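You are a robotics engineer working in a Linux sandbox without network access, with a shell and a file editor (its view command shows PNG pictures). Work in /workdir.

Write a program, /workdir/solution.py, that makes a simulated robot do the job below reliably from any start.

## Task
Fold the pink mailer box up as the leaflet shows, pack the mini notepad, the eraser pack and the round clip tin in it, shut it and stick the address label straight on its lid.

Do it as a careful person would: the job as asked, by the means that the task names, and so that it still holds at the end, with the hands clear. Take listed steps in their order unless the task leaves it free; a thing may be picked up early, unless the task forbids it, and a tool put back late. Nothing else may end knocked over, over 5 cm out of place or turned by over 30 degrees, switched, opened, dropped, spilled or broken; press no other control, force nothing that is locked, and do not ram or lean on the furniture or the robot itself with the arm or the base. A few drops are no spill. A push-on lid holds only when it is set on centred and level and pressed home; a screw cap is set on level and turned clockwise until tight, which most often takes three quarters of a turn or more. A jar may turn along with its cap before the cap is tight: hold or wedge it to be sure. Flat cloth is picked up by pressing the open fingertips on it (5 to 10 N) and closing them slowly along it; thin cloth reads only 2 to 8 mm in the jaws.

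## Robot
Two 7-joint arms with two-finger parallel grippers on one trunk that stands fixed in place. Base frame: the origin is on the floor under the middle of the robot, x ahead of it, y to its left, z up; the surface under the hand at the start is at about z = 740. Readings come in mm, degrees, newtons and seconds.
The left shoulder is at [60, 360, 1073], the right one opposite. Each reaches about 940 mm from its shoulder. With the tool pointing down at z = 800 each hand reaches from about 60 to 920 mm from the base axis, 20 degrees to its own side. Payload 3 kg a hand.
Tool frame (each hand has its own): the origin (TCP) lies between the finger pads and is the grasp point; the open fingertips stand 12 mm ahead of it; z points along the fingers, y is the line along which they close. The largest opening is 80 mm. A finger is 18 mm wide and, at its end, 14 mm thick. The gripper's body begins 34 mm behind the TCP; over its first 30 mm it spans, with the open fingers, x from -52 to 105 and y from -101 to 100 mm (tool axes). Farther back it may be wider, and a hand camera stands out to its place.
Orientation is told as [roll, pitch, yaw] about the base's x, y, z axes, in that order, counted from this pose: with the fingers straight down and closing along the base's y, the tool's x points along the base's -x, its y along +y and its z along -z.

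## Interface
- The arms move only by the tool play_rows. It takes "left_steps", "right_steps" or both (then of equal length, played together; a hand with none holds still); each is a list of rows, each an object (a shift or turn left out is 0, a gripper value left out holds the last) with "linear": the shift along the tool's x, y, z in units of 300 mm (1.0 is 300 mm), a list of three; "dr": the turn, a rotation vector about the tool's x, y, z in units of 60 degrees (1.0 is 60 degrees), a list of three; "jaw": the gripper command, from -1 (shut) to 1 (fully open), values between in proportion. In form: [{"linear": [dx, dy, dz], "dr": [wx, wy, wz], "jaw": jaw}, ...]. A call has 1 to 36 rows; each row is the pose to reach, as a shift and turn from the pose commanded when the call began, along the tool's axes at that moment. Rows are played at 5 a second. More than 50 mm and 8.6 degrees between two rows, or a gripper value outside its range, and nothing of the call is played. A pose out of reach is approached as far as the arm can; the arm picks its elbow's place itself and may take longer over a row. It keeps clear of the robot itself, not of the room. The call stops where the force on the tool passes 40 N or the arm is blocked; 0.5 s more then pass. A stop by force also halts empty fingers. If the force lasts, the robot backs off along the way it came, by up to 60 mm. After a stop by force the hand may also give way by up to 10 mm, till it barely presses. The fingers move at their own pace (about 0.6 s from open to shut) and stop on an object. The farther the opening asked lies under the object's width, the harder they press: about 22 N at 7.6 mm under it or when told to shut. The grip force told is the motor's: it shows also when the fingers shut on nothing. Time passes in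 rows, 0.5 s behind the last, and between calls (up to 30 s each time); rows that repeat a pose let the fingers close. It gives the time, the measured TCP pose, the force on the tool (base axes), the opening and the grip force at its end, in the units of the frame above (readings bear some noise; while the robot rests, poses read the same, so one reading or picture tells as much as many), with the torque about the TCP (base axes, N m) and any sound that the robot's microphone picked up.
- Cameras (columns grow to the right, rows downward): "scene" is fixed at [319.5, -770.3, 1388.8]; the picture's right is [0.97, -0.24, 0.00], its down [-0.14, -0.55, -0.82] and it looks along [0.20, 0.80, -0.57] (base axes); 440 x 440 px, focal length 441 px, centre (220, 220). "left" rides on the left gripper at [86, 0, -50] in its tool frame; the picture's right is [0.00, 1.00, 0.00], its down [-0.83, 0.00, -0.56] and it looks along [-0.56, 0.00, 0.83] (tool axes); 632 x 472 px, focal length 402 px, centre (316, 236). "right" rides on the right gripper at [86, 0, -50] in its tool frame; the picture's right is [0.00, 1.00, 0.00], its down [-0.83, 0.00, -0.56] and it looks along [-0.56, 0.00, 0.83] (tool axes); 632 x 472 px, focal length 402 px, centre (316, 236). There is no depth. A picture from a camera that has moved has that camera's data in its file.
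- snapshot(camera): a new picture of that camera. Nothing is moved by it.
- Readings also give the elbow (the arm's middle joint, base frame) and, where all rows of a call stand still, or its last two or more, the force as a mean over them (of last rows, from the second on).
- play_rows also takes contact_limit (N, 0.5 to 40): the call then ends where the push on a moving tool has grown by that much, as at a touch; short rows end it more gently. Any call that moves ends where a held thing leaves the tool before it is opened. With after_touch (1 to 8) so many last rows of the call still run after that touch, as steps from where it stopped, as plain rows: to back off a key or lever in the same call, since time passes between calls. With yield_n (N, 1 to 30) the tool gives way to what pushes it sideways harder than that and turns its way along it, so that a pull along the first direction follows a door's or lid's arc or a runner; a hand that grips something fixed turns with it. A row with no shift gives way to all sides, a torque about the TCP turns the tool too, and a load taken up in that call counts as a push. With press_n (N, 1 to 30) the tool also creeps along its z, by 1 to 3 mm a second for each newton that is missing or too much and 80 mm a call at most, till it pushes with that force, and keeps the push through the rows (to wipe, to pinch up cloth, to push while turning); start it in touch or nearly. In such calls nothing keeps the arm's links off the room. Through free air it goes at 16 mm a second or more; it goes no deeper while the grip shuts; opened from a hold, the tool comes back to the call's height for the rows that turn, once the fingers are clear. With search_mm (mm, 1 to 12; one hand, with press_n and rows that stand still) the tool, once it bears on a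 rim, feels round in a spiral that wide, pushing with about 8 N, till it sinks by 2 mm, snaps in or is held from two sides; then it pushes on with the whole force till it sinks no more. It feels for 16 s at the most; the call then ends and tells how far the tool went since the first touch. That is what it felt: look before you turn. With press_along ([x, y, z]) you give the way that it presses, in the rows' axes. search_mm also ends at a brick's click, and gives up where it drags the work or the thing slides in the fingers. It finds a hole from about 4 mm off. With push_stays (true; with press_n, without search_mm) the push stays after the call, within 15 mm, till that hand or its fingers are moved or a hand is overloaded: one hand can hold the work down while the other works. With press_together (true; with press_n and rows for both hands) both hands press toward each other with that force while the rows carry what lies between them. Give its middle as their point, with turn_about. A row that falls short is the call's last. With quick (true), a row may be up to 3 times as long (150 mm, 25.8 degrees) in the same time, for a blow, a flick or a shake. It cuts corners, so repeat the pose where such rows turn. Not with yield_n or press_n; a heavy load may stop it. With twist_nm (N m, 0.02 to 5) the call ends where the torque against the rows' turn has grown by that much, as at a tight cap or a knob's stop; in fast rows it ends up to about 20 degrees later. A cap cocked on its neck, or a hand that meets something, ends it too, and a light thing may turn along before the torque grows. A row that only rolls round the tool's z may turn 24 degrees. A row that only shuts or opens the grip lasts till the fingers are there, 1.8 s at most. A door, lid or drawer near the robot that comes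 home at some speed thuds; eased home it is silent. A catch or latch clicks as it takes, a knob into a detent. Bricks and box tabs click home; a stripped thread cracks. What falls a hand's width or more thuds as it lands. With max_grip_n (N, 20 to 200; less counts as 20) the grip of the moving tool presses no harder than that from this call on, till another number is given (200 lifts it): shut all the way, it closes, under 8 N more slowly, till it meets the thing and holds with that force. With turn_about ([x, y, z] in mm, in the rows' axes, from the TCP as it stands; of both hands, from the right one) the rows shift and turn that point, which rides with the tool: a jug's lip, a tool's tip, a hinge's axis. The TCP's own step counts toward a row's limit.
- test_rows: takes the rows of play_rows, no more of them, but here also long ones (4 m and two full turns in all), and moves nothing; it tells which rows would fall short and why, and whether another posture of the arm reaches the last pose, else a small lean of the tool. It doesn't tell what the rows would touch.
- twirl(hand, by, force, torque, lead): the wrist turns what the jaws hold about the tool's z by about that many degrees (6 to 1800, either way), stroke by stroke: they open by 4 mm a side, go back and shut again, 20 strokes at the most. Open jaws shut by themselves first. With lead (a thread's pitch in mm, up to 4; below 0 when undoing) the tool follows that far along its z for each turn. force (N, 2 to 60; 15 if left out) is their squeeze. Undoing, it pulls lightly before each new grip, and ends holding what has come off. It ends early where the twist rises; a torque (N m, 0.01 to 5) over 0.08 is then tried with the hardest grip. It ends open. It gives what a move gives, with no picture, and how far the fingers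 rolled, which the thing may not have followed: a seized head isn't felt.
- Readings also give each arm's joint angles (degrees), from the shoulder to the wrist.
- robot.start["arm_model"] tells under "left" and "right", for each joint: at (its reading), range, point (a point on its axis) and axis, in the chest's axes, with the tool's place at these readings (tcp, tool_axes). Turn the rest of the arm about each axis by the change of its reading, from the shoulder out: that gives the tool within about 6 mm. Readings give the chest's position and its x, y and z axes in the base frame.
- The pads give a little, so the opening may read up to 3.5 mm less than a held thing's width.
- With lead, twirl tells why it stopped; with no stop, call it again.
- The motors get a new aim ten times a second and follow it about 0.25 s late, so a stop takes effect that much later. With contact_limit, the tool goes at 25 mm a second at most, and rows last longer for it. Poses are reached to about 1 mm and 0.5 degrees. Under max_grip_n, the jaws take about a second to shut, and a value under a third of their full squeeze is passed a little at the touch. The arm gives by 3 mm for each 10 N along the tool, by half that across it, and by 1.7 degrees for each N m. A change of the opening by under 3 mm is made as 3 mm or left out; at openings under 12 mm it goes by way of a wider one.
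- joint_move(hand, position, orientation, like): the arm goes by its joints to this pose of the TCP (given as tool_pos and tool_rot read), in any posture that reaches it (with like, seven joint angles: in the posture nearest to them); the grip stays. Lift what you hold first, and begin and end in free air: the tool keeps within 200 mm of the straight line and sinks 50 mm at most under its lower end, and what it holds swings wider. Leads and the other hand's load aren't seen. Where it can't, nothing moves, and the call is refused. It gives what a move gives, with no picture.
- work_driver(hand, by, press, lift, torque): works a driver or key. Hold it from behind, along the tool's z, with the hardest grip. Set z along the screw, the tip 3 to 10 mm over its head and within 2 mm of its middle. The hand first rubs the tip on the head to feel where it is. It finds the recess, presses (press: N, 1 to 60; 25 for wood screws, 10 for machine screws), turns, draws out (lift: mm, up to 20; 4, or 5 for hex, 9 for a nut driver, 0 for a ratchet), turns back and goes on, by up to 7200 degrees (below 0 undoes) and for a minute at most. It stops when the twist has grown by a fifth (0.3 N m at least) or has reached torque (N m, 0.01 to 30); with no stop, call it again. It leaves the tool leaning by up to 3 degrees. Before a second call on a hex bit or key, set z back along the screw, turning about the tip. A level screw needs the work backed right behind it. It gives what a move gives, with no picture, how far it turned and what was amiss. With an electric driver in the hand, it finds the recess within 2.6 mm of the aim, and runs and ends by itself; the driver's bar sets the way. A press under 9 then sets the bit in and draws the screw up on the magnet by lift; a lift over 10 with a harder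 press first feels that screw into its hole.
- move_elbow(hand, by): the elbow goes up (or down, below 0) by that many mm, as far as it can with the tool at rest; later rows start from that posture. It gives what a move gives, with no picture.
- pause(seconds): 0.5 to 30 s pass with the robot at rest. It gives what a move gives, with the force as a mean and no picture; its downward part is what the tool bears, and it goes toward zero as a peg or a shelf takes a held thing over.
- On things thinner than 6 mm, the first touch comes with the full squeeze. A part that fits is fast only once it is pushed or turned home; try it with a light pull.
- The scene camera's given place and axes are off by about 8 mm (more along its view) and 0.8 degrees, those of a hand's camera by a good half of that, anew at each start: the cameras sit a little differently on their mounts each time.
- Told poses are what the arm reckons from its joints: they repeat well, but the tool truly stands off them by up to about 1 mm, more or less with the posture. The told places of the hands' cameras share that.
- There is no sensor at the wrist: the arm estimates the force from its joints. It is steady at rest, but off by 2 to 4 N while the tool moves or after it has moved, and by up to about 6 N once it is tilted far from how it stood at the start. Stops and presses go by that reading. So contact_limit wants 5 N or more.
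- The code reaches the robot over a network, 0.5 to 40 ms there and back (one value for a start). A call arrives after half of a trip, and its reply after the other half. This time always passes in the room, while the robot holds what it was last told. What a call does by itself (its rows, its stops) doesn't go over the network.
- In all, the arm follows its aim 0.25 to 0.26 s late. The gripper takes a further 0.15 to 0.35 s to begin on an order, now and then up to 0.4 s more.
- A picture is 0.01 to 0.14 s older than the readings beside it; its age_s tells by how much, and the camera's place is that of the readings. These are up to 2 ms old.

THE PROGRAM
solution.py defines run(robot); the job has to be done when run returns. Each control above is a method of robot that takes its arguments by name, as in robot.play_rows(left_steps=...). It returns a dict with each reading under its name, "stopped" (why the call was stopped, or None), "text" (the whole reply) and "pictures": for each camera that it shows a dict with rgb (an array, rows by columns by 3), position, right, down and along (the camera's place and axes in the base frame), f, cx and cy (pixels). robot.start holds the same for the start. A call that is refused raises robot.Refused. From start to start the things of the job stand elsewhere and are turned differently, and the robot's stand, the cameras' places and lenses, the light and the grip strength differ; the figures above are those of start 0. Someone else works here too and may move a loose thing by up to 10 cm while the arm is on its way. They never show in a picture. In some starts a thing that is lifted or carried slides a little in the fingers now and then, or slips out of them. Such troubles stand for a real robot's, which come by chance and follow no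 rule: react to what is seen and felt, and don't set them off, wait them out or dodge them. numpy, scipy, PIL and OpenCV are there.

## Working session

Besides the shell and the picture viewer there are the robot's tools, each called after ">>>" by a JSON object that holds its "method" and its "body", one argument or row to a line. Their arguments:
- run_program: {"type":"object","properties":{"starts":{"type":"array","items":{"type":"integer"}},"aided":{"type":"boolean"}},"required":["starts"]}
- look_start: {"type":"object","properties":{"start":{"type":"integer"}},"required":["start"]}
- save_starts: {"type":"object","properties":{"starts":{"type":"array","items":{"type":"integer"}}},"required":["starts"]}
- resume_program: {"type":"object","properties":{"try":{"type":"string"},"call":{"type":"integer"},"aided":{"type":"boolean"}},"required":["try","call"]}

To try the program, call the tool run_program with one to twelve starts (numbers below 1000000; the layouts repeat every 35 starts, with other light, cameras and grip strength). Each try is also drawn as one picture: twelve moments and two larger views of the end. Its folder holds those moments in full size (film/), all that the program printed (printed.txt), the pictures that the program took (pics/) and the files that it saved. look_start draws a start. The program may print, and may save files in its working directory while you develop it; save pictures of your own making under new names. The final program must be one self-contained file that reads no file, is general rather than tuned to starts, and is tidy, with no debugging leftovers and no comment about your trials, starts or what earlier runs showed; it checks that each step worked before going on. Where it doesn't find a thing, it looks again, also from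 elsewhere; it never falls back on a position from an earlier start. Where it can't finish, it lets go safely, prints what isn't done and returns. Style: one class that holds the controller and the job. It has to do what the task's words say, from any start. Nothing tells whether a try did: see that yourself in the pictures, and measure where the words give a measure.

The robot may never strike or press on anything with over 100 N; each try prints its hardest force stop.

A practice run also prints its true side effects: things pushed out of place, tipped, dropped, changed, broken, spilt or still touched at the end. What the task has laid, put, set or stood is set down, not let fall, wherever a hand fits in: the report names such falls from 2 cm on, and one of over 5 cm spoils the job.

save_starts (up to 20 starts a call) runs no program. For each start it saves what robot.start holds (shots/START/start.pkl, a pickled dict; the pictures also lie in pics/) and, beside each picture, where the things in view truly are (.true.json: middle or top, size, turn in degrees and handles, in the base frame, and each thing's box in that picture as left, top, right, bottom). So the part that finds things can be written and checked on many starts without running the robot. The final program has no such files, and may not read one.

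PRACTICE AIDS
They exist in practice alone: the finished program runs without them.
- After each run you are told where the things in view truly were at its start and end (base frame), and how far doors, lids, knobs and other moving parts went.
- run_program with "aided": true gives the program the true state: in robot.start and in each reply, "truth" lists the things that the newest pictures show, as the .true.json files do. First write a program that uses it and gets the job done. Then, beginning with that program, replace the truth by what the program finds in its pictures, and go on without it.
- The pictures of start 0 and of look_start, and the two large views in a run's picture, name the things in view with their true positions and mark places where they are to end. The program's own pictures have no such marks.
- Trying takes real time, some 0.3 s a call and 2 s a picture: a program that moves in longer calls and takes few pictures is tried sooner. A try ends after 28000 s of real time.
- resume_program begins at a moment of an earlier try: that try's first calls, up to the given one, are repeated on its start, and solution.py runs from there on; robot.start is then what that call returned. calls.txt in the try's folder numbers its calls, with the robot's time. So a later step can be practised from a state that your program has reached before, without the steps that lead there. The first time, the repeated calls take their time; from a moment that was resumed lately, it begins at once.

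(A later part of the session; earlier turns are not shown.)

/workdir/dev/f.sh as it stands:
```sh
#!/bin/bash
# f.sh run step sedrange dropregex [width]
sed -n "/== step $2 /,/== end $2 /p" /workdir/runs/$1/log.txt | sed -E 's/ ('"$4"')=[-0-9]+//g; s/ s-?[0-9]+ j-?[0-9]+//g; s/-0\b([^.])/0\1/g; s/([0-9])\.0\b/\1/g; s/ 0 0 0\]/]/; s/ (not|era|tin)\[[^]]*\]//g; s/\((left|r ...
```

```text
truly, at the end (base frame, mm): address label middle [557.0, -497.0, 815.0], turned -76.0 degrees; label feeder middle [598.0, -487.0, 777.0], turned -76.0 degrees; pink mailer box right wall top middle [534.0, -178.0, 811.0], turned to 88.4 degrees (shut 90.0, open 0.0); pink mailer box right outer wall middle [534.0, -181.0, 776.0], turned to 89.6 degrees (shut 90.0, open 0.0); pink mailer box right inner wall middle [535.0, -174.0, 777.0], turned to 91.0 degrees (shut 90.0, open 0.0); pink mailer box right lid wing middle [536.0, -164.0, 785.0], turned to 103.0 degrees (shut 90.0, open 0.0); pink mailer box lid middle [538.0, -88.0, 810.0], turned to 89.3 degrees (shut 90.0, open 0.0); pink mailer box back wall middle [593.0, -89.0, 776.0], turned to 91.0 degrees (shut 90.0, open 0.0); pink mailer box tuck flap middle [484.0, -86.0, 779.0], turned to 90.4 degrees (shut 90.0, open 0.0); pink mailer box left wall top middle [541.0, 3.0, 811.0], turned to 86.5 degrees (shut 90.0, open 0.0); pink mailer box front wall middle [481.0, -86.0, 776.0], turned to 89.3 degrees (shut 90.0, open 0.0); pink mailer box left outer wall middle [541.0, 6.0, 776.0], turned to 89.6 degrees (shut 90.0, open 0.0); pink mailer box left inner wall middle [540.0, -1.0, 777.0], turned to 92.9 degrees (shut 90.0, open 0.0); pink mailer box left lid wing middle [541.0, -9.0, 785.0], turned to 98.1 degrees (shut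 90.0, open 0.0); yellow drawer frame middle [670.0, -690.0, 763.0], turned -90.0 degrees
truly, parts that move: pink mailer box right outer wall turns from 90 (shut) to 0 (open) degrees: -0 at the start, -0.1 to 90.4 on the way, 89.6 at the end; pink mailer box right wall top turns from 90 (shut) to 0 (open) degrees: 0 at the start, -0.1 to 89.6 on the way, 88.4 at the end; pink mailer box right front ear turns from 90 (shut) to 0 (open) degrees: -0 at the start, -40.8 to 156.2 on the way, 89.5 at the end; pink mailer box left inner wall turns from 90 (shut) to 0 (open) degrees: 0 at the start, -0.2 to 140.5 on the way, 92.9 at the end; pink mailer box right inner wall turns from 90 (shut) to 0 (open) degrees: 0 at the start, -0.1 to 140.7 on the way, 91 at the end; pink mailer box left wall top turns from 90 (shut) to 0 (open) degrees: 0 at the start, -0.6 to 88.8 on the way, 86.5 at the end; pink mailer box right back ear turns from 90 (shut) to 0 (open) degrees: 0 at the start, -43.4 to 154.2 on the way, 89.5 at the end; pink mailer box front wall turns from 90 (shut) to 0 (open) degrees: 0 at the start, -0.1 to 152.5 on the way, 89.3 at the end
16 survey [557 -161 -8.2] [0 443 -90 -253] [556 -499 14.0]
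  ! fold_lid_flaps 1478 row 5 (right hand): the held thing left the tool
Not done: the label is not to be seen on the feeder
end t=1044 step 18

start 118: the program ran to its end; ended at 1071 s after 512 calls; force stops 2, the hardest at 40 N; side effects: none; picture: runs/102_start118/film.png
truly, at the start (base frame, mm): pink mailer box middle [487.0, -73.0, 741.0], turned -109.0 degrees; mini notepad middle [689.0, 95.0, 748.0], turned -141.0 degrees; pink mailer box inside top [491.0, -74.0, 743.0], turned -109.0 degrees; eraser pack middle [711.0, 227.0, 748.0], turned 167.0 degrees; round clip tin middle [424.0, 213.0, 748.0], turned -21.0 degrees; address label middle [444.0, -475.0, 815.0], turned -110.0 degrees; pink mailer box right outer wall middle [446.0, -194.0, 741.0], turned to -0.0 degrees (shut 90.0, open 0.0); pink mailer box left inner wall middle [552.0, 120.0, 741.0], turned to 0.0 degrees (shut 90.0, open 0.0); pink mailer box right back ear middle [535.0, -211.0, 741.0], turned to 0.0 degrees (shut 90.0, open 0.0); pink mailer box right wall top middle [433.0, -230.0, 741.0], turned to 0.0 degrees (shut 90.0, open 0.0); pink mailer box left wall top middle [540.0, 84.0, 741.0], turned to 0.0 degrees (shut 90.0, open 0.0); pink mailer box right inner wall middle [421.0, -265.0, 741.0], turned to 0.0 degrees (shut 90.0, open 0.0); pink mailer box right front ear middle [365.0, -153.0, 741.0], turned to -0.0 degrees (shut 90.0, open 0.0); pink mailer box back wall middle [573.0, -102.0, 741.0], turned to -0.0 degrees (shut 90.0, open 0.0); pink mailer box left outer wall middle [528.0, 48.0, 741.0], turned to -0.0 degrees (shut 90.0, open 0.0); pink mailer box right lid wing middle [623.0, -233.0, 741.0], turned to 0.0 degrees (shut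 90.0, open 0.0)
truly, at the end (base frame, mm): address label middle [518.0, -39.0, 810.0], turned -90.0 degrees; pink mailer box left wall top middle [518.0, 68.0, 811.0], turned to 88.3 degrees (shut 90.0, open 0.0); pink mailer box right wall top middle [517.0, -113.0, 811.0], turned to 88.2 degrees (shut 90.0, open 0.0); pink mailer box left lid wing middle [519.0, 55.0, 783.0], turned to 99.9 degrees (shut 90.0, open 0.0); pink mailer box left outer wall middle [518.0, 71.0, 776.0], turned to 89.6 degrees (shut 90.0, open 0.0); pink mailer box right outer wall middle [517.0, -116.0, 776.0], turned to 89.6 degrees (shut 90.0, open 0.0); pink mailer box right lid wing middle [519.0, -99.0, 783.0], turned to 103.0 degrees (shut 90.0, open 0.0); pink mailer box left inner wall middle [518.0, 64.0, 777.0], turned to 91.1 degrees (shut 90.0, open 0.0); pink mailer box right inner wall middle [517.0, -109.0, 777.0], turned to 91.2 degrees (shut 90.0, open 0.0); pink mailer box lid middle [518.0, -22.0, 808.0], turned to 91.5 degrees (shut 90.0, open 0.0); pink mailer box front wall middle [460.0, -22.0, 776.0], turned to 89.4 degrees (shut 90.0, open 0.0); pink mailer box tuck flap middle [464.0, -22.0, 775.0], turned to 88.1 degrees (shut 90.0, open 0.0); pink mailer box back wall middle [573.0, -23.0, 776.0], turned to 90.9 degrees (shut 90.0, open 0.0); label feeder middle [484.0, -489.0, 777.0], turned -110.0 degrees
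truly, parts that move: pink mailer box right outer wall turns from 90 (shut) to 0 (open) degrees: -0 at the start, -0 to 90.4 on the way, 89.6 at the end; pink mailer box left inner wall turns from 90 (shut) to 0 (open) degrees: 0 at the start, -0.2 to 139.4 on the way, 91.1 at the end; pink mailer box right back ear turns from 90 (shut) to 0 (open) degrees: 0 at the start, -44.3 to 153.1 on the way, 89.5 at the end; pink mailer box right wall top turns from 90 (shut) to 0 (open) degrees: 0 at the start, 0 to 89.8 on the way, 88.2 at the end; pink mailer box left wall top turns from 90 (shut) to 0 (open) degrees: 0 at the start, -0.5 to 90.5 on the way, 88.3 at the end; pink mailer box right inner wall turns from 90 (shut) to 0 (open) degrees: 0 at the start, -0.1 to 140.3 on the way, 91.2 at the end; pink mailer box right front ear turns from 90 (shut) to 0 (open) degrees: -0 at the start, -41.3 to 156.9 on the way, 89.5 at the end; pink mailer box back wall turns from 90 (shut) to 0 (open) degrees: -0 at the start, -0 to 153.5 on the way, 90.9 at the end
16 survey [486 -72 -18.9] [0 344 -90 -301] [443 -475 -20]
  ! raise_lid 1213 row 3 (left hand): the force on the tool passed its limit at 40 N (the readings are from after the stop)
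raise the lid: stopped in row 3 (left hand): the force on the tool passed its limit at 40 N (the readings are from after the stop); the commanded pose is now the measured one
  step 3 raise the lid tries 2
  ! pinch_wing 1452 row 6 (left hand): the held thing left the tool
  ! pinch_wing 1452 row 4 (left hand): the held thing left the tool
  ! fold_lid_flaps 1478 row 4 (right hand): the held thing left the tool
  ! pat_label 1561 row 7 (right hand): the force on the tool passed its limit at 40 N (the readings are from after the stop)
end t=1071 step 18

start 130: the program ran to its end; ended at 1279 s after 660 calls; force stops 2, the hardest at 40 N; side effects: none; picture: runs/102_start130/film.png
truly, at the start (base frame, mm): pink mailer box middle [585.0, -23.0, 741.0], turned -62.0 degrees; mini notepad middle [358.0, 103.0, 748.0], turned -159.0 degrees; pink mailer box inside top [588.0, -21.0, 743.0], turned -62.0 degrees; eraser pack middle [609.0, 233.0, 748.0], turned -92.0 degrees; round clip tin middle [496.0, 294.0, 748.0], turned 164.0 degrees; address label middle [868.0, -317.0, 815.0], turned -74.0 degrees; pink mailer box left inner wall middle [489.0, 156.0, 741.0], turned to 0.0 degrees (shut 90.0, open 0.0); pink mailer box left wall top middle [506.0, 124.0, 741.0], turned to 0.0 degrees (shut 90.0, open 0.0); pink mailer box left back ear middle [609.0, 121.0, 741.0], turned to 0.0 degrees (shut 90.0, open 0.0); pink mailer box left outer wall middle [524.0, 90.0, 741.0], turned to -0.0 degrees (shut 90.0, open 0.0); pink mailer box left lid wing middle [693.0, 157.0, 741.0], turned to 0.0 degrees (shut 90.0, open 0.0); pink mailer box right front ear middle [560.0, -166.0, 741.0], turned to -0.0 degrees (shut 90.0, open 0.0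); pink mailer box right wall top middle [663.0, -169.0, 741.0], turned to 0.0 degrees (shut 90.0, open 0.0); pink mailer box right inner wall middle [681.0, -201.0, 741.0], turned to 0.0 degrees (shut 90.0, open 0.0); pink mailer box right outer wall middle [645.0, -135.0, 741.0], turned to -0.0 degrees (shut 90.0, open 0.0); pink mailer box left front ear middle [451.0, 37.0, 741.0], turned to -0.0 degrees (shut 90.0, open 0.0)
truly, at the end (base frame, mm): address label middle [531.0, -46.0, 810.0], turned -84.0 degrees; pink mailer box left wall top middle [515.0, 62.0, 811.0], turned to 86.2 degrees (shut 90.0, open 0.0); pink mailer box right wall top middle [534.0, -117.0, 811.0], turned to 88.1 degrees (shut 90.0, open 0.0); pink mailer box left lid wing middle [518.0, 50.0, 783.0], turned to 98.5 degrees (shut 90.0, open 0.0); pink mailer box left outer wall middle [515.0, 66.0, 776.0], turned to 89.6 degrees (shut 90.0, open 0.0); pink mailer box right outer wall middle [534.0, -121.0, 776.0], turned to 89.6 degrees (shut 90.0, open 0.0); pink mailer box right lid wing middle [534.0, -103.0, 783.0], turned to 103.0 degrees (shut 90.0, open 0.0); pink mailer box left inner wall middle [516.0, 58.0, 777.0], turned to 93.2 degrees (shut 90.0, open 0.0); pink mailer box right inner wall middle [534.0, -113.0, 777.0], turned to 91.3 degrees (shut 90.0, open 0.0); pink mailer box lid middle [525.0, -27.0, 808.0], turned to 91.5 degrees (shut 90.0, open 0.0); pink mailer box front wall middle [468.0, -33.0, 776.0], turned to 89.4 degrees (shut 90.0, open 0.0); pink mailer box tuck flap middle [471.0, -33.0, 775.0], turned to 88.1 degrees (shut 90.0, open 0.0); pink mailer box back wall middle [580.0, -22.0, 776.0], turned to 90.9 degrees (shut 90.0, open 0.0)
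truly, parts that move: pink mailer box left inner wall turns from 90 (shut) to 0 (open) degrees: 0 at the start, -0.2 to 140 on the way, 93.2 at the end; pink mailer box left wall top turns from 90 (shut) to 0 (open) degrees: 0 at the start, -0.6 to 88.7 on the way, 86.2 at the end; pink mailer box left back ear turns from 90 (shut) to 0 (open) degrees: 0 at the start, -46.3 to 152.2 on the way, 89.5 at the end; pink mailer box left outer wall turns from 90 (shut) to 0 (open) degrees: -0 at the start, -0.1 to 90.5 on the way, 89.6 at the end; pink mailer box left lid wing turns from 90 (shut) to 0 (open) degrees: 0 at the start, -2 to 171.7 on the way, 98.5 at the end; pink mailer box right front ear turns from 90 (shut) to 0 (open) degrees: -0 at the start, -42.4 to 156.8 on the way, 89.5 at the end; pink mailer box right wall top turns from 90 (shut) to 0 (open) degrees: 0 at the start, 0 to 89.8 on the way, 88.1 at the end; pink mailer box right inner wall turns from 90 (shut) to 0 (open) degrees: 0 at the start, 0 to 140 on the way, 91.3 at the end
16 survey [586 -23 28] [45 239 -45 98] [871 -319 16.2]
  ! fold_side_wall 1394 row 5 (right hand): the held thing left the tool
  ! fold_side_wall 1394 row 4 (left hand): the held thing left the tool
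  ! press_ridge_home 1429 row 1 (left hand): the held thing left the tool
  ! press_ridge_home 1430 row 5 (left hand): the held thing left the tool
  ! press_ridge_home 1430 row 6 (left hand): the held thing left the tool
  ! pack 1136 row 6 (left hand): the held thing left the tool
pack the notepad: stopped in row 6 (left hand): the held thing left the tool; the commanded pose is now the measured one
  ! pick_up 1062 row 1 (left hand): the force on the tool passed its limit at 40 N (the readings are from after the stop)
pack the notepad: stopped in row 1 (left hand): the force on the tool passed its limit at 40 N (the readings are from after the stop); the commanded pose is now the measured one
  ! pick_up 1062 row 1 (left hand): the force on the tool passed its limit at 40 N (the readings are from after the stop)
pack the notepad: stopped in row 1 (left hand): the force on the tool passed its limit at 40 N (the readings are from after the stop); the commanded pose is now the measured one
  step 12 pack the notepad tries 4
  ! fold_lid_flaps 1477 row 4 (right hand): the held thing left the tool
end t=1279 step 18

start 119: the program ran to its end; ended at 1417 s after 697 calls; force stops 1, the hardest at 40 N; side effects: none; picture: runs/102_start119/film.png
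truly, at the start (base frame, mm): pink mailer box middle [633.0, -19.0, 741.0], turned 40.0 degrees; mini notepad middle [596.0, 362.0, 748.0], turned 118.0 degrees; pink mailer box inside top [631.0, -16.0, 743.0], turned 40.0 degrees; eraser pack middle [772.0, 322.0, 748.0], turned 80.0 degrees; round clip tin middle [719.0, 391.0, 748.0], turned 179.0 degrees; address label middle [505.0, -291.0, 815.0], turned -93.0 degrees; pink mailer box left back ear middle [487.0, -25.0, 741.0], turned to 0.0 degrees (shut 90.0, open 0.0); pink mailer box left wall top middle [506.0, -126.0, 741.0], turned to 0.0 degrees (shut 90.0, open 0.0); pink mailer box left outer wall middle [535.0, -102.0, 741.0], turned to -0.0 degrees (shut 90.0, open 0.0); pink mailer box left inner wall middle [477.0, -150.0, 741.0], turned to 0.0 degrees (shut 90.0, open 0.0); pink mailer box left lid wing middle [435.0, 50.0, 741.0], turned to 0.0 degrees (shut 90.0, open 0.0); pink mailer box back wall middle [575.0, 50.0, 741.0], turned to -0.0 degrees (shut 90.0, open 0.0); pink mailer box left front ear middle [602.0, -162.0, 741.0], turned to -0.0 degrees (shut 90.0, open 0.0); pink mailer box tuck flap middle [462.0, 185.0, 741.0], turned to -0.0 degrees (shut 90.0, open 0.0); label feeder middle [548.0, -293.0, 777.0], turned -93.0 degrees; pink mailer box lid middle [517.0, 119.0, 741.0], turned to -0.0 degrees (shut 90.0, open 0.0)
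truly, at the end (base frame, mm): address label middle [541.0, 2.0, 810.0], turned -89.0 degrees; pink mailer box left wall top middle [543.0, 112.0, 811.0], turned to 87.1 degrees (shut 90.0, open 0.0); pink mailer box right wall top middle [539.0, -69.0, 811.0], turned to 87.2 degrees (shut 90.0, open 0.0); pink mailer box left lid wing middle [544.0, 100.0, 783.0], turned to 98.8 degrees (shut 90.0, open 0.0); pink mailer box left outer wall middle [543.0, 115.0, 776.0], turned to 89.6 degrees (shut 90.0, open 0.0); pink mailer box right outer wall middle [539.0, -72.0, 776.0], turned to 89.6 degrees (shut 90.0, open 0.0); pink mailer box right lid wing middle [541.0, -55.0, 783.0], turned to 103.0 degrees (shut 90.0, open 0.0); pink mailer box left inner wall middle [543.0, 108.0, 777.0], turned to 92.3 degrees (shut 90.0, open 0.0); pink mailer box right inner wall middle [539.0, -65.0, 777.0], turned to 92.2 degrees (shut 90.0, open 0.0); label feeder middle [548.0, -293.0, 777.0], turned -93.0 degrees; pink mailer box lid middle [541.0, 22.0, 808.0], turned to 91.5 degrees (shut 90.0, open 0.0); pink mailer box front wall middle [484.0, 23.0, 776.0], turned to 89.4 degrees (shut 90.0, open 0.0); pink mailer box tuck flap middle [487.0, 23.0, 775.0], turned to 88.1 degrees (shut 90.0, open 0.0); pink mailer box back wall middle [597.0, 20.0, 776.0], turned to 90.9 degrees (shut 90.0, open 0.0); purple drawer frame middle [495.0, -490.0, 763.0], turned -90.0 degrees; yellow drawer frame middle [620.0, -490.0, 763.0], turned -90.0 degrees
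truly, parts that move: pink mailer box left back ear turns from 90 (shut) to 0 (open) degrees: 0 at the start, -46.9 to 150.2 on the way, 89.5 at the end; pink mailer box left wall top turns from 90 (shut) to 0 (open) degrees: 0 at the start, -0.6 to 89.4 on the way, 87.1 at the end; pink mailer box left outer wall turns from 90 (shut) to 0 (open) degrees: -0 at the start, -0.1 to 90.5 on the way, 89.6 at the end; pink mailer box left inner wall turns from 90 (shut) to 0 (open) degrees: 0 at the start, -0.1 to 140.4 on the way, 92.3 at the end; pink mailer box left lid wing turns from 90 (shut) to 0 (open) degrees: 0 at the start, 0 to 171.9 on the way, 98.8 at the end; pink mailer box back wall turns from 90 (shut) to 0 (open) degrees: -0 at the start, -0 to 153.3 on the way, 90.9 at the end; pink mailer box left front ear turns from 90 (shut) to 0 (open) degrees: -0 at the start, -44.9 to 151.3 on the way, 89.5 at the end; pink mailer box tuck flap turns from 90 (shut) to 0 (open) degrees: -0 at the start, -0 to 114.7 on the way, 88.1 at the end
17 survey [633 -20 130] [0 392 -90 -448] [505 -290 -2.9]
  ! touch_table 1185 row 9 (left hand): the force on the tool passed its limit at 40 N (the readings are from after the stop)
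  ! straighten_walls 1334 right hand out of reach, approached as far as the arm can: row 14 (row 14: the arm is stretched; short by 8.0 mm and 0.0 degrees)
  ! pack 1136 row 8 (left hand): the held thing left the tool
pack the notepad: stopped in row 8 (left hand): the held thing left the tool; the commanded pose is now the measured one
  step 12 pack the notepad tries 2
  ! let_go 359 row 2 (right hand): the held thing left the tool
  ! fold_lid_flaps 1477 row 4 (right hand): the held thing left the tool
end t=1416 step 18

start 129: the program ran to its end; ended at 1293 s after 635 calls; force stops 0; side effects: none; picture: runs/102_start129/film.png
truly, at the start (base frame, mm): pink mailer box middle [543.0, -48.0, 741.0], turned 40.0 degrees; mini notepad middle [353.0, 287.0, 748.0], turned -81.0 degrees; pink mailer box inside top [540.0, -45.0, 743.0], turned 40.0 degrees; eraser pack middle [637.0, 267.0, 748.0], turned -80.0 degrees; round clip tin middle [475.0, 289.0, 748.0], turned -154.0 degrees; address label middle [389.0, -393.0, 815.0], turned -50.0 degrees; pink mailer box right lid wing middle [508.0, 159.0, 741.0], turned to 0.0 degrees (shut 90.0, open 0.0); pink mailer box right back ear middle [573.0, 95.0, 741.0], turned to 0.0 degrees (shut 90.0, open 0.0); pink mailer box front wall middle [602.0, -117.0, 741.0], turned to 0.0 degrees (shut 90.0, open 0.0); pink mailer box left front ear middle [513.0, -191.0, 741.0], turned to -0.0 degrees (shut 90.0, open 0.0); pink mailer box right inner wall middle [698.0, 83.0, 741.0], turned to 0.0 degrees (shut 90.0, open 0.0); pink mailer box right wall top middle [669.0, 59.0, 741.0], turned to 0.0 degrees (shut 90.0, open 0.0); pink mailer box tuck flap middle [371.0, 155.0, 741.0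], turned to -0.0 degrees (shut 90.0, open 0.0); pink mailer box lid middle [426.0, 89.0, 741.0], turned to -0.0 degrees (shut 90.0, open 0.0); label feeder middle [422.0, -365.0, 777.0], turned -50.0 degrees; pink mailer box right outer wall middle [640.0, 35.0, 741.0], turned to -0.0 degrees (shut 90.0, open 0.0)
truly, at the end (base frame, mm): address label middle [510.0, -32.0, 810.0], turned -93.0 degrees; pink mailer box left wall top middle [517.0, 79.0, 811.0], turned to 86.2 degrees (shut 90.0, open 0.0); pink mailer box right wall top middle [504.0, -101.0, 811.0], turned to 88.2 degrees (shut 90.0, open 0.0); pink mailer box left outer wall middle [517.0, 82.0, 776.0], turned to 89.6 degrees (shut 90.0, open 0.0); pink mailer box left lid wing middle [518.0, 67.0, 783.0], turned to 98.4 degrees (shut 90.0, open 0.0); pink mailer box right outer wall middle [504.0, -105.0, 776.0], turned to 89.6 degrees (shut 90.0, open 0.0); pink mailer box right lid wing middle [507.0, -87.0, 783.0], turned to 103.0 degrees (shut 90.0, open 0.0); pink mailer box left inner wall middle [517.0, 75.0, 777.0], turned to 93.2 degrees (shut 90.0, open 0.0); pink mailer box right inner wall middle [505.0, -97.0, 777.0], turned to 91.2 degrees (shut 90.0, open 0.0); label feeder middle [422.0, -365.0, 777.0], turned -50.0 degrees; pink mailer box lid middle [511.0, -11.0, 808.0], turned to 91.5 degrees (shut 90.0, open 0.0); pink mailer box back wall middle [567.0, -15.0, 776.0], turned to 90.9 degrees (shut 90.0, open 0.0); pink mailer box front wall middle [454.0, -7.0, 776.0], turned to 89.4 degrees (shut 90.0, open 0.0); pink mailer box tuck flap middle [457.0, -7.0, 775.0], turned to 88.1 degrees (shut 90.0, open 0.0)
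truly, parts that move: pink mailer box right lid wing turns from 90 (shut) to 0 (open) degrees: 0 at the start, 0 to 172 on the way, 103 at the end; pink mailer box right back ear turns from 90 (shut) to 0 (open) degrees: 0 at the start, -43.1 to 153.2 on the way, 89.5 at the end; pink mailer box front wall turns from 90 (shut) to 0 (open) degrees: 0 at the start, 0 to 152.4 on the way, 89.4 at the end; pink mailer box left front ear turns from 90 (shut) to 0 (open) degrees: -0 at the start, -42.9 to 154 on the way, 89.5 at the end; pink mailer box right inner wall turns from 90 (shut) to 0 (open) degrees: 0 at the start, 0 to 140.2 on the way, 91.2 at the end; pink mailer box right wall top turns from 90 (shut) to 0 (open) degrees: 0 at the start, 0 to 89.7 on the way, 88.2 at the end; pink mailer box tuck flap turns from 90 (shut) to 0 (open) degrees: -0 at the start, -0 to 114.5 on the way, 88.1 at the end; pink mailer box lid turns from 90 (shut) to 0 (open) degrees: -0 at the start, -0 to 91.5 on the way, 91.5 at the end
16 survey [543 -48 131] [0 299 -90 -403] [390 -393 40]
  ! latch 1414 row 5 (right hand): the held thing left the tool
  ! latch 1414 row 5 (right hand): the held thing left the tool
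  ! latch 1414 row 4 (right hand): the held thing left the tool
  ! press_ridge_home 1430 row 5 (right hand): the held thing left the tool
  ! fold_side_wall 1393 row 4 (left hand): the held thing left the tool
  ! fold_lid_flaps 1477 row 4 (right hand): the held thing left the tool
end t=1292 step 18

start 134: the program ran to its end; ended at 1182 s after 574 calls; force stops 0; side effects: none; picture: runs/102_start134/film.png
truly, at the start (base frame, mm): pink mailer box middle [553.0, -179.0, 741.0], turned -35.0 degrees; mini notepad middle [498.0, 231.0, 748.0], turned -156.0 degrees; pink mailer box inside top [556.0, -175.0, 743.0], turned -35.0 degrees; eraser pack middle [556.0, 132.0, 748.0], turned 164.0 degrees; round clip tin middle [425.0, 36.0, 748.0], turned 16.0 degrees; address label middle [486.0, -442.0, 815.0], turned -87.0 degrees; pink mailer box front wall middle [502.0, -253.0, 741.0], turned to 0.0 degrees (shut 90.0, open 0.0); pink mailer box left front ear middle [408.0, -187.0, 741.0], turned to -0.0 degrees (shut 90.0, open 0.0); label feeder middle [529.0, -440.0, 777.0], turned -87.0 degrees; pink mailer box right front ear middle [597.0, -318.0, 741.0], turned to -0.0 degrees (shut 90.0, open 0.0); pink mailer box left outer wall middle [448.0, -106.0, 741.0], turned to -0.0 degrees (shut 90.0, open 0.0); pink mailer box right outer wall middle [659.0, -251.0, 741.0], turned to -0.0 degrees (shut 90.0, open 0.0); pink mailer box left wall top middle [417.0, -85.0, 741.0], turned to 0.0 degrees (shut 90.0, open 0.0); pink mailer box back wall middle [605.0, -103.0, 741.0], turned to -0.0 degrees (shut 90.0, open 0.0); pink mailer box left lid wing middle [567.0, 31.0, 741.0], turned to 0.0 degrees (shut 90.0, open 0.0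); pink mailer box right wall top middle [690.0, -273.0, 741.0], turned to 0.0 degrees (shut 90.0, open 0.0)
truly, at the end (base frame, mm): address label middle [572.0, -81.0, 810.0], turned -92.0 degrees; pink mailer box right wall top middle [568.0, -151.0, 811.0], turned to 87.1 degrees (shut 90.0, open 0.0); pink mailer box left wall top middle [575.0, 29.0, 811.0], turned to 85.8 degrees (shut 90.0, open 0.0); pink mailer box left lid wing middle [576.0, 18.0, 783.0], turned to 97.5 degrees (shut 90.0, open 0.0); pink mailer box right outer wall middle [568.0, -154.0, 776.0], turned to 89.6 degrees (shut 90.0, open 0.0); pink mailer box right lid wing middle [570.0, -137.0, 783.0], turned to 103.0 degrees (shut 90.0, open 0.0); pink mailer box left outer wall middle [575.0, 33.0, 776.0], turned to 89.6 degrees (shut 90.0, open 0.0); pink mailer box right inner wall middle [568.0, -147.0, 777.0], turned to 92.3 degrees (shut 90.0, open 0.0); pink mailer box left inner wall middle [575.0, 25.0, 777.0], turned to 93.6 degrees (shut 90.0, open 0.0); pink mailer box lid middle [572.0, -61.0, 808.0], turned to 91.5 degrees (shut 90.0, open 0.0); pink mailer box front wall middle [514.0, -59.0, 776.0], turned to 89.4 degrees (shut 90.0, open 0.0); pink mailer box tuck flap middle [517.0, -59.0, 775.0], turned to 88.1 degrees (shut 90.0, open 0.0); label feeder middle [529.0, -440.0, 777.0], turned -87.0 degrees; pink mailer box back wall middle [627.0, -63.0, 776.0], turned to 90.9 degrees (shut 90.0, open 0.0)
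truly, parts that move: pink mailer box front wall turns from 90 (shut) to 0 (open) degrees: 0 at the start, 0 to 152.6 on the way, 89.4 at the end; pink mailer box left front ear turns from 90 (shut) to 0 (open) degrees: -0 at the start, -43.7 to 151 on the way, 89.5 at the end; pink mailer box right front ear turns from 90 (shut) to 0 (open) degrees: -0 at the start, -41.3 to 158.7 on the way, 89.5 at the end; pink mailer box left outer wall turns from 90 (shut) to 0 (open) degrees: -0 at the start, -0.2 to 90.4 on the way, 89.6 at the end; pink mailer box right outer wall turns from 90 (shut) to 0 (open) degrees: -0 at the start, -0 to 90.4 on the way, 89.6 at the end; pink mailer box left wall top turns from 90 (shut) to 0 (open) degrees: 0 at the start, -0.6 to 88.9 on the way, 85.8 at the end; pink mailer box back wall turns from 90 (shut) to 0 (open) degrees: -0 at the start, -0 to 153.3 on the way, 90.9 at the end; pink mailer box left lid wing turns from 90 (shut) to 0 (open) degrees: 0 at the start, -2 to 172 on the way, 97.5 at the end
17 survey [553 -179 55] [0 344 -90 -301] [485 -444 2.9]
  ! fold_side_wall 1394 row 5 (right hand): the held thing left the tool
  ! fold_lid_flaps 1477 row 6 (right hand): the held thing left the tool
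end t=1182 step 18

start 122: the program ran to its end; ended at 1366 s after 688 calls; force stops 2, the hardest at 40 N; side effects: none; picture: runs/102_start122/film.png
truly, at the start (base frame, mm): pink mailer box middle [435.0, -124.0, 741.0], turned -78.0 degrees; mini notepad middle [356.0, 172.0, 748.0], turned -175.0 degrees; pink mailer box inside top [439.0, -123.0, 743.0], turned -78.0 degrees; eraser pack middle [742.0, 104.0, 748.0], turned -81.0 degrees; round clip tin middle [556.0, 148.0, 748.0], turned 129.0 degrees; address label middle [571.0, -378.0, 815.0], turned -113.0 degrees; pink mailer box right wall top middle [469.0, -286.0, 741.0], turned to 0.0 degrees (shut 90.0, open 0.0); pink mailer box right inner wall middle [476.0, -323.0, 741.0], turned to 0.0 degrees (shut 90.0, open 0.0); pink mailer box right outer wall middle [461.0, -249.0, 741.0], turned to -0.0 degrees (shut 90.0, open 0.0); pink mailer box right front ear middle [371.0, -255.0, 741.0], turned to -0.0 degrees (shut 90.0, open 0.0); pink mailer box right back ear middle [546.0, -219.0, 741.0], turned to 0.0 degrees (shut 90.0, open 0.0); label feeder middle [611.0, -395.0, 777.0], turned -113.0 degrees; pink mailer box front wall middle [346.0, -143.0, 741.0], turned to 0.0 degrees (shut 90.0, open 0.0); pink mailer box back wall middle [524.0, -106.0, 741.0], turned to -0.0 degrees (shut 90.0, open 0.0); pink mailer box right lid wing middle [634.0, -193.0, 741.0], turned to 0.0 degrees (shut 90.0, open 0.0); pink mailer box lid middle [612.0, -87.0, 741.0], turned to -0.0 degrees (shut 90.0, open 0.0)
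truly, at the end (base frame, mm): address label middle [492.0, -62.0, 810.0], turned -87.0 degrees; pink mailer box left wall top middle [488.0, 48.0, 811.0], turned to 84.6 degrees (shut 90.0, open 0.0); pink mailer box right wall top middle [495.0, -132.0, 811.0], turned to 86.3 degrees (shut 90.0, open 0.0); pink mailer box left lid wing middle [490.0, 37.0, 783.0], turned to 96.7 degrees (shut 90.0, open 0.0); pink mailer box left outer wall middle [488.0, 51.0, 776.0], turned to 89.6 degrees (shut 90.0, open 0.0); pink mailer box left inner wall middle [488.0, 44.0, 777.0], turned to 94.7 degrees (shut 90.0, open 0.0); pink mailer box right outer wall middle [495.0, -135.0, 776.0], turned to 89.6 degrees (shut 90.0, open 0.0); pink mailer box right lid wing middle [496.0, -118.0, 783.0], turned to 103.0 degrees (shut 90.0, open 0.0); pink mailer box right inner wall middle [495.0, -128.0, 777.0], turned to 93.1 degrees (shut 90.0, open 0.0); pink mailer box lid middle [492.0, -42.0, 808.0], turned to 91.5 degrees (shut 90.0, open 0.0); pink mailer box front wall middle [435.0, -44.0, 776.0], turned to 89.4 degrees (shut 90.0, open 0.0); pink mailer box tuck flap middle [438.0, -44.0, 775.0], turned to 88.1 degrees (shut 90.0, open 0.0); pink mailer box back wall middle [547.0, -40.0, 776.0], turned to 90.9 degrees (shut 90.0, open 0.0); label feeder middle [611.0, -395.0, 777.0], turned -113.0 degrees
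truly, parts that move: pink mailer box right wall top turns from 90 (shut) to 0 (open) degrees: 0 at the start, 0 to 89.1 on the way, 86.3 at the end; pink mailer box right inner wall turns from 90 (shut) to 0 (open) degrees: 0 at the start, 0 to 136.9 on the way, 93.1 at the end; pink mailer box right outer wall turns from 90 (shut) to 0 (open) degrees: -0 at the start, -0 to 90.4 on the way, 89.6 at the end; pink mailer box right front ear turns from 90 (shut) to 0 (open) degrees: -0 at the start, -40.3 to 155.6 on the way, 89.5 at the end; pink mailer box right back ear turns from 90 (shut) to 0 (open) degrees: 0 at the start, -43.5 to 151.5 on the way, 89.5 at the end; pink mailer box front wall turns from 90 (shut) to 0 (open) degrees: 0 at the start, 0 to 152.4 on the way, 89.4 at the end; pink mailer box back wall turns from 90 (shut) to 0 (open) degrees: -0 at the start, -0 to 153.2 on the way, 90.9 at the end; pink mailer box right lid wing turns from 90 (shut) to 0 (open) degrees: 0 at the start, 0 to 172 on the way, 103 at the end
16 survey [434 -124 11.7] [0 293 -90 -253] [569 -379 -23]
  ! fold_front_wall 1172 left hand out of reach, approached as far as the arm can: row 4 (row 4: the arm would meet the robot's body; short by 14.0 mm and 0.0 degrees)
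fold the front wall: a pose is out of reach
  step 2 fold the front wall tries 2
  ! fold_side_wall 1393 row 5 (right hand): the held thing left the tool
pack the tin: the tin is out of reach, so close to the box
  step 14 pack the tin tries 2
  ! fold_lid_flaps 1478 row 8 (right hand): the held thing left the tool
  ! pat_label 1561 row 5 (right hand): the force on the tool passed its limit at 40 N (the readings are from after the stop)
  ! pat_label 1561 row 7 (right hand): the force on the tool passed its limit at 40 N (the readings are from after the stop)
end t=1366 step 18

start 113: the program ran to its end; ended at 1207 s after 601 calls; force stops 0; side effects: none; picture: runs/102_start113/film.png
truly, at the start (base frame, mm): pink mailer box middle [548.0, 32.0, 741.0], turned -95.0 degrees; mini notepad middle [450.0, 258.0, 748.0], turned 84.0 degrees; pink mailer box inside top [552.0, 32.0, 743.0], turned -95.0 degrees; eraser pack middle [564.0, 338.0, 748.0], turned 161.0 degrees; round clip tin middle [657.0, 287.0, 748.0], turned -43.0 degrees; address label middle [492.0, -337.0, 815.0], turned -88.0 degrees; pink mailer box right inner wall middle [530.0, -170.0, 741.0], turned to 0.0 degrees (shut 90.0, open 0.0); pink mailer box right wall top middle [533.0, -133.0, 741.0], turned to 0.0 degrees (shut 90.0, open 0.0); pink mailer box right outer wall middle [537.0, -95.0, 741.0], turned to -0.0 degrees (shut 90.0, open 0.0); label feeder middle [535.0, -335.0, 777.0], turned -88.0 degrees; pink mailer box right back ear middle [627.0, -90.0, 741.0], turned to 0.0 degrees (shut 90.0, open 0.0); pink mailer box right front ear middle [449.0, -74.0, 741.0], turned to -0.0 degrees (shut 90.0, open 0.0); pink mailer box right lid wing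 middle [718.0, -91.0, 741.0], turned to 0.0 degrees (shut 90.0, open 0.0); pink mailer box left inner wall middle [567.0, 235.0, 741.0], turned to 0.0 degrees (shut 90.0, open 0.0); pink mailer box back wall middle [639.0, 24.0, 741.0], turned to -0.0 degrees (shut 90.0, open 0.0); pink mailer box left wall top middle [564.0, 198.0, 741.0], turned to 0.0 degrees (shut 90.0, open 0.0)
truly, at the end (base frame, mm): address label middle [581.0, -15.0, 810.0], turned -81.0 degrees; pink mailer box left wall top middle [562.0, 95.0, 810.0], turned to 91.9 degrees (shut 90.0, open 0.0); pink mailer box right wall top middle [591.0, -83.0, 811.0], turned to 86.8 degrees (shut 90.0, open 0.0); pink mailer box left lid wing middle [566.0, 83.0, 783.0], turned to 98.8 degrees (shut 90.0, open 0.0); pink mailer box left outer wall middle [562.0, 98.0, 776.0], turned to 89.6 degrees (shut 90.0, open 0.0); pink mailer box right outer wall middle [591.0, -87.0, 776.0], turned to 89.6 degrees (shut 90.0, open 0.0); pink mailer box right lid wing middle [590.0, -69.0, 783.0], turned to 103.0 degrees (shut 90.0, open 0.0); pink mailer box left inner wall middle [563.0, 91.0, 776.0], turned to 87.5 degrees (shut 90.0, open 0.0); pink mailer box right inner wall middle [590.0, -80.0, 777.0], turned to 92.6 degrees (shut 90.0, open 0.0); pink mailer box lid middle [577.0, 6.0, 808.0], turned to 91.5 degrees (shut 90.0, open 0.0); label feeder middle [535.0, -335.0, 777.0], turned -88.0 degrees; pink mailer box front wall middle [520.0, -3.0, 776.0], turned to 89.4 degrees (shut 90.0, open 0.0); pink mailer box tuck flap middle [523.0, -3.0, 775.0], turned to 88.1 degrees (shut 90.0, open 0.0); pink mailer box back wall middle [632.0, 14.0, 776.0], turned to 90.9 degrees (shut 90.0, open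 0.0); yellow drawer frame middle [620.0, -490.0, 763.0], turned -90.0 degrees; purple drawer frame middle [495.0, -490.0, 763.0], turned -90.0 degrees
truly, parts that move: pink mailer box right inner wall turns from 90 (shut) to 0 (open) degrees: 0 at the start, 0 to 140.9 on the way, 92.6 at the end; pink mailer box right wall top turns from 90 (shut) to 0 (open) degrees: 0 at the start, 0 to 88.8 on the way, 86.8 at the end; pink mailer box right outer wall turns from 90 (shut) to 0 (open) degrees: -0 at the start, -0.1 to 90.4 on the way, 89.6 at the end; pink mailer box right back ear turns from 90 (shut) to 0 (open) degrees: 0 at the start, -42.2 to 151.3 on the way, 89.5 at the end; pink mailer box right front ear turns from 90 (shut) to 0 (open) degrees: -0 at the start, -41.1 to 159.1 on the way, 89.5 at the end; pink mailer box right lid wing turns from 90 (shut) to 0 (open) degrees: 0 at the start, 0 to 172 on the way, 103 at the end; pink mailer box left inner wall turns from 90 (shut) to 0 (open) degrees: 0 at the start, -0.2 to 140.1 on the way, 87.5 at the end; pink mailer box back wall turns from 90 (shut) to 0 (open) degrees: -0 at the start, -0 to 152.8 on the way, 90.9 at the end
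16 survey [549 32 -5.5] [0 392 -90 -448] [490 -338 1.8]
  ! fold_side_wall 1394 row 5 (right hand): the held thing left the tool
  ! press_ridge_home 1430 row 6 (right hand): the held thing left the tool
  ! press_ridge_home 1430 row 6 (right hand): the held thing left the tool
  ! pick_up 1064 row 3 (left hand): the held thing left the tool
  ! fold_side_wall 1393 row 4 (left hand): the held thing left the tool
  ! fold_side_wall 1394 row 4 (left hand): the held thing left the tool
  ! fold_lid_flaps 1477 row 4 (right hand): the held thing left the tool
end t=1206 step 18
```

```bash
cd /workdir; A='f|b|l|lbe|lfe|rbe|rfe|rw|rr|riw|rwg|lwg|lw|lr|liw|t'; sed -n '/def locate_label/,$p' src/4job.py; dev/f.sh 102_start136 18 '1,12p' "$A" 150; ls runs/102_start136/pics | grep png | tail -5;  dev/f.sh 102_start130 12 '1,80p' "$A" 140 | grep -E "pick_up|pack:1136|locate"| sed -n '6,22p'; dev/f.sh 102_start128 12 '1,80p' "$A" 150 | grep -B1 leant;  grep -B1 leant runs/102_start128/log.txt | cut -c1-200
```

```text
    def locate_label(self, cramped):
        for x, y, z in ((-60, 0, 200), (-30, 40, 240), (-30, -40, 170)):
            self.go(RIGHT, (x + 50 * cramped, y, z, 0, 15 * cramped, 0), frame=self.label, jaw=80, hold=1)
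            found = self.find_label([self.snap(RIGHT)])
            if found is not None and np.linalg.norm((found - self.label)[:2]) < 120:
                self.label = found
                return
        raise Unfinished("the label is not to be seen on the feeder")

    def stick_label(self):
        """Pinches the label's free end, peels it off the feeder and lays it on the lid from its far end."""
        def pinch(x, y, z, tilt=45):
            return x, y, z, *attitude(tool_axes(yaw, -tilt, 0) @ turn((0, 1, 0), swing), yaw)

        self.elbows_up()
        self.go(LEFT, (40, 260, 220, -90, 0, 30))
        # Close to the shoulder the hand looks and turns farther out, or the elbow would swing in against the trunk.
        cramped = np.clip((430 - np.linalg.norm(self.label[:2] - SHOULDER * (1, RIGHT))) / 100, 0, 1.3)
        self.locate_label(cramped)
        holds = ((-90, 41), (-90, 51), (-90, 60), (90, 45))[int(self.label[2] > 15):]
        for yaw, swing in (*holds, holds[0]):
            way = [pinch(-68 + 128 * cramped, 20 * cramped, 170 + 30 * cramped), pinch(-68, 0, 170), pinch(-63, 0, 125)]
            peel = [pinch(-58, 0, 78), pinch(-28, 0, 78), pinch(-8, 0, 123), pinch(-3, 0, 175)]
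            if self.can_reach(RIGHT, (self.label, way + peel), (self.box, [pinch(-13, 20, 185), pinch(-26, 20, 86)])):
                break
        self.go(RIGHT, *way, frame=self.label, jaw=24)
        self.go(RIGHT, pinch(-58, 0, 81), frame=self.label, step=8)
        self.go(RIGHT, pinch(-48, 0, 78), pinch(-28, 0, 78), frame=self.label, step=6, hold=1)
        self.go(RIGHT, pinch(-28, 0, 83), frame=self.label, jaw=12, step=2, hold=3)
        self.go(RIGHT, pinch(-27.5, 0, 88), frame=self.label, jaw=0, step=2, hold=5)
        self.go(RIGHT, pinch(-20, 0, 98), pinch(-8, 0, 123), frame=self.label, step=4)
        self.go(RIGHT, pinch(-3, 0, 175), frame=self.label, step=8)
        self.go(RIGHT, pinch(-13, 20, 185), step=25)
        self.go(RIGHT, pinch(-13, 20, 135), step=15, hold=2)
        self.go(RIGHT, pinch(-13, 20, 114), pinch(-19, 20, 104), pinch(-24, 20, 94), pinch(-26.5, 20, 86), step=3)
        self.go(RIGHT, pinch(-26, 20, 84, 30), pinch(-25, 20, 81.5, 15), pinch(-23.5, 20, 79, 2), swing=3)

        # The far finger holds the label down while the near one, opening, peels itself off the glue.
        self.go(RIGHT, self.here(RIGHT), hold=6, press_n=8, push=(0, 0, -1))
        pose = self.here(RIGHT)
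        self.go(RIGHT, *[(*pose, opening) for opening in range(4, 57, 4)], hold=2, press_n=8, push=(0, 0, -1))
        self.rise(RIGHT, 150)
        self.measure()
        self.pat_label()
        self.measure()

    def pat_label(self):
        """Presses the label down all over, from its middle outward."""
        self.go(RIGHT, (0, 20, 150), (0, 20, 85), jaw=4)
        for opening in (4, 34):
            self.go(RIGHT, (0, 20, 78, 0, 0, 0, opening), hold=3)
            for x in (0, 16, 32, -16, -32):
                pat = [(x, 20, z + 0.035 * x) for z in (74, 71, 68, 65, 64.5, 64.5, 64.5, 77)]
                self.go(RIGHT, (x, 20, 77), *pat, step=6)
        self.rise(RIGHT, 150)
step 18 stick the label on
stick_label:1523 l[40 260 220 -90 0 30] F[2 1 -1] w80 g0 box[538 -88 -2] lab[33 -408 75 16 0]
locate_label:1510 r[-27 426 201 -15.6 0.4 -0.4] F[0 0 -1] w79.6 g0 box[538 -88 -2] lab[33 -408 75 16 0]
locate_label:1510 r[12.3 458 240 -15.6 0 0.3] F[0 -1 0] w79.6 g0 box[538 -88 -2] lab[33 -408 75 16 0]
locate_label:1510 r[-8.9 381 169 -15.6 0 0] F[0 0 1] w79.6 g0 box[538 -88 -2] lab[33 -408 75 16 0]
end 18 
550_right.png
553_right.png
555_right.png
557_right.png
558_scene.png
pack:1136 l[88 424 51 -79 0.3 0] F[0 0 -2] w48.7 g42 box[563 -65 10]
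pack:1136 l[88 424 51 -79 0.3 0] F[0 0 -2] w48.7 g42 box[563 -65 10]
pack:1136 l[-7.5 314 51 -79 0.3 0] F[1 1 -1] w0 g15 box[563 -65 10] row 6  held thing left the tool
locate:1020 l[19.7 334 140 -0.3 0 -0.3] F[-1 -1 -2] w79.8 g0 box[563 -65 10]
pick_up:1056 l[17.7 341 50 -80 0 0] F[0 0 -1] w79.8 g0 box[563 -65 10]
pick_up:1061 l[16.9 341 14.5 -80 -1.3 0] F[-3 2 13] w79.5 g0 box[563 -65 10]
pick_up:1062 l[16.4 340 15.5 -80 -0.4 0] F[-3 -1 14] w0 g26 box[563 -65 10]
pick_up:1064 l[15.4 341 46 -80 0 0.4] F[0 0 -2] w0 g26 box[563 -65 10]
pick_up:1067 l[14.7 342 110 -80 0 0.4] F[1 1 -2] w80 g0 box[563 -65 10]
locate:1020 l[14.7 342 110 -80 0 0.4] F[1 1 -2] w80 g0 box[563 -65 10]
pick_up:1056 l[39 345 50 -82 0 0.4] F[0 0 -2] w80 g0 box[563 -65 10]
pick_up:1061 l[39 345 15 -81 -1 0] F[-2 2 11] w80 g0 box[563 -65 10]
pick_up:1062 l[40 343 15.5 -82 -1 0] F[1 0 2] w17.1 g6 box[563 -65 10] row 1  force on the tool passed its limit at 40 N (the readings are f
locate:1020 l[67 328 140 0 0 0.3] F[0 -1 -1] w79.8 g0 box[543 -42 5]
pick_up:1056 l[69 332 50 -82 0 0] F[0 1 -1] w79.8 g0 box[543 -42 5]
pick_up:1061 l[67 332 14.6 -82 -1.2 0] F[-4 -1 13] w79.2 g0 box[543 -42 5]
pick_up:1062 l[69 331 15.5 -82 -0.8 0] F[0 0 0] w0 g20 box[543 -42 5] row 1  force on the tool passed its limit at 40 N (the readings are fr
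808 #382 pick_up:1061 l[188 161 9.8 55 -4.5 -6.9] F[0 2.0 2.0] w79.9 g0 s3 j-4 b=90 l=6 lbe=90 lw=90 lr=88 liw=91 box[490 6.0 0] not[-1.0 34 11.0 1.0 0]
810 #383 pick_up:1062 l[187 161 9.8 55 -4.6 -6.7] F[1.0 0 5.0] w61.0 g28 s3 j-4 b=90 l=6 lbe=90 lw=90 lr=88 liw=91 box[490 6.0 0] not[-1.0 34 11.0 1.0 0] the left forearm leant on something, up to 8 N
```

```bash
cd /workdir; grep -E "pick_up:1061" runs/102_start130/log.txt | tail -6 | head -4 | cut -c1-30 ; n=$(grep -E "pick_up:1061 l\[16.9" runs/102_start130/log.txt | sed -E 's/^[0-9]+ #([0-9]+).*/\1/'); echo $n; ls runs/102_start130/pics | grep png | awk -F_ -v n=$n '$1>=n-4 && $1<=n+8' | tr '\n' ' '; python -c "
from PIL import Image
import glob
n=$n
f=['runs/102_start136/pics/553_right.png','runs/102_start136/pics/557_right.png','runs/102_start130/pics/%03d_left.png'%(n-1)]
o=Image.new('RGB',(1422,354)); [o.paste(Image.open(x).resize((474,354)),(474*i,0)) for i,x in enumerate(f)]; o.save('/tmp/a.png')"; sed -n '/def find_thing/,/def find_label/p;/def patches/,/^$/p;/def pixels_of/,/^$/p;/def view(/,/^$/p' src/2vision.py
```

```text
847 #431 pick_up:1061 l[16.9 3
856 #439 pick_up:1061 l[39 345
899 #470 pick_up:1061 l[67 332
941 #500 pick_up:1061 l[114 32
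431
437_left.png 438_right.png 439_scene.png     def view(self, picture, name):
        """A picture with its pixels sorted by colour, and a map of how pink they are."""
        rgb, chroma = self.colours(picture)
        chroma -= self.wood[name]
        colour = np.argmin([np.linalg.norm(chroma - colour, axis=2) for colour in COLOURS.values()], 0)
        marks = np.array([{"card": 1.0, "wood": -1.0}.get(name, -0.3) for name in COLOURS])[colour]
        red, blue = np.exp(-self.wood[name] - COLOURS["grey"])
        pink = (rgb[..., 0] * red + 0.55 * rgb[..., 2] * blue - 1.55 * rgb[..., 1]) / 0.37
        return {"name": name, "position": np.array(picture["position"], float), "f": picture["f"],
                "axes": np.array([picture[axis] for axis in ("right", "down", "along")], float),
                "centre": np.array([picture["cx"], picture["cy"]]) - 0.5, "light": rgb[..., 1],
                "colour": colour, "pink": pink, "marks": marks}

    def pixels_of(view, colour):
        return view["colour"] == list(COLOURS).index(colour)

    def patches(self, view, mask, height, area):
        """Outlines, on a level plane, of the whole patches of a mask that have about this area."""
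        mask = cv2.medianBlur(mask.astype(np.uint8), 3)
        mask = ndimage.binary_fill_holes(cv2.morphologyEx(mask, cv2.MORPH_CLOSE, np.ones((5, 5), np.uint8)))
        size = 1 + 2 * min(int(6 * view["f"] / (view["position"][2] - TABLE - height)), 15)
        disc = cv2.getStructuringElement(cv2.MORPH_ELLIPSE, (size, size))
        mask = cv2.morphologyEx(mask.astype(np.uint8), cv2.MORPH_OPEN, disc)
        for contour in cv2.findContours(mask, cv2.RETR_EXTERNAL, cv2.CHAIN_APPROX_SIMPLE)[0]:
            pixels = cv2.convexHull(contour)[:, 0]
            if len(pixels) > 3 and pixels.min() > 0 and (pixels.max(0) < np.array(mask.shape[::-1]) - 1).all():
                outline = self.on_plane(view, pixels, height).astype(np.float32)
                if 0.75 < cv2.contourArea(outline) / area < 1.7:
                    yield outline

    def find_thing(self, name, views):
        """The pose (x, y, direction of the long side) of a thing that lies flat, or None."""
        size = np.array(THINGS[name])
        found = []
        for view in views:
            position = self.camera(view)[0]
            area = size.prod() * (np.pi / 4 if name == "tin" else 1)
            for outline in self.patches(view, self.pixels_of(view, name), 16, area):
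                middle, sides, angle = cv2.minAreaRect(outline)
                near_side = (position[:2] - middle) * 16 / (position[2] - TABLE)
                if name == "tin":
                    angles = [np.degrees(np.arctan2(near_side[1], near_side[0]))]
                else:
                    angles = [angle, angle + 90]
                for angle in angles:
                    axes = unit(np.array([angle, angle + 90]))
                    low, high, seen = (outline @ axes.T).min(0), (outline @ axes.T).max(0), axes @ near_side
                    excess = high - low - size
                    misfit = abs(excess - np.clip(excess, 0, abs(seen))).max()
                    if misfit < 6:
                        middle = ((low + high) / 2 - np.clip(seen / 3, -1, 1) * excess / 2) @ axes
                        found.append((misfit + np.linalg.norm(position - [*middle, TABLE]) / 100, *middle, angle))
        return np.array(min(found)[1:]) if found else None

    def find_label(self, views, height=75.0):Traceback (most recent call last):
  File "<string>", line 6, in <module>
    o=Image.new('RGB',(1422,354)); [o.paste(Image.open(x).resize((474,354)),(474*i,0)) for i,x in enumerate(f)]; o.save('/tmp/a.png')
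                                            ~~~~~~~~~~^^^
    fp = builtins.open(filename, "rb")
FileNotFoundError: [Errno 2] No such file or directory: 'runs/102_start130/pics/430_left.png'
```

View /tmp/a.png

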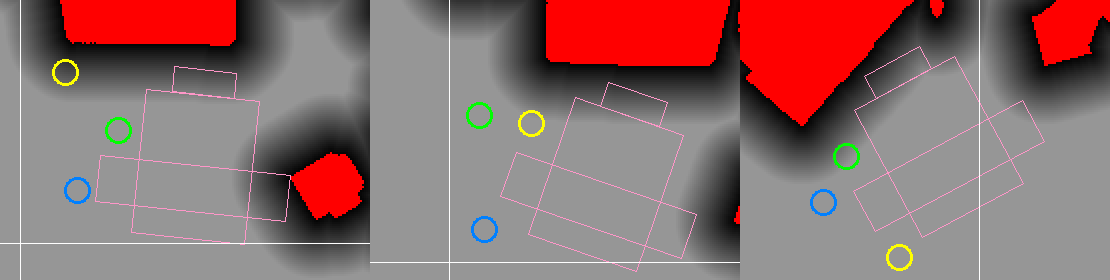

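```bash
cd /workdir; python -c "
from PIL import Image
f=['runs/102_start136/pics/553_right.png','runs/102_start136/pics/557_right.png','runs/102_start130/pics/438_right.png']
import os
f[2]='runs/102_start130/pics/437_left.png'
o=Image.new('RGB',(1422,354)); [o.paste(Image.open(x).resize((474,354)),(474*i,0)) for i,x in enumerate(f)]; o.save('/tmp/a.png')"; ls runs/102_start130/pics | grep png | wc -l; grep -o -E "^[0-9]+ #4[2-9][0-9] [a-z_]+:[0-9]+ |not\[[^]]*\]" runs/102_start130/log.txt | grep -B1 not | head -20 | tr '\n' ' '
```

```text
99
not[-141 218 44 83 0] not[180 348 45 83 0] not[91 425 44 -79 0] not[91 425 49 -79 0] not[91 425 49 -79 0] -- 940 #498 pick_up:1056  not[115 319 38 -84 1.0] not[115 318 43 -84 1.0] not[115 318 44 -84 1.0] not[-17.0 300 43 -84 1.0] not[-17.6 270 88 -1.0 1.0] not[-11.2 33 87 -1.0 1.0] not[-0.8 32 42 0 1.0] not[-0.8 32 26 0 1.0] not[-0.8 32 20.0 0 1.0] not[0 31 11.0 0 0] not[0 31 11.0 0 0] not[0 31 11.0 0 0] not[0 31 11.0 0 0] 
```

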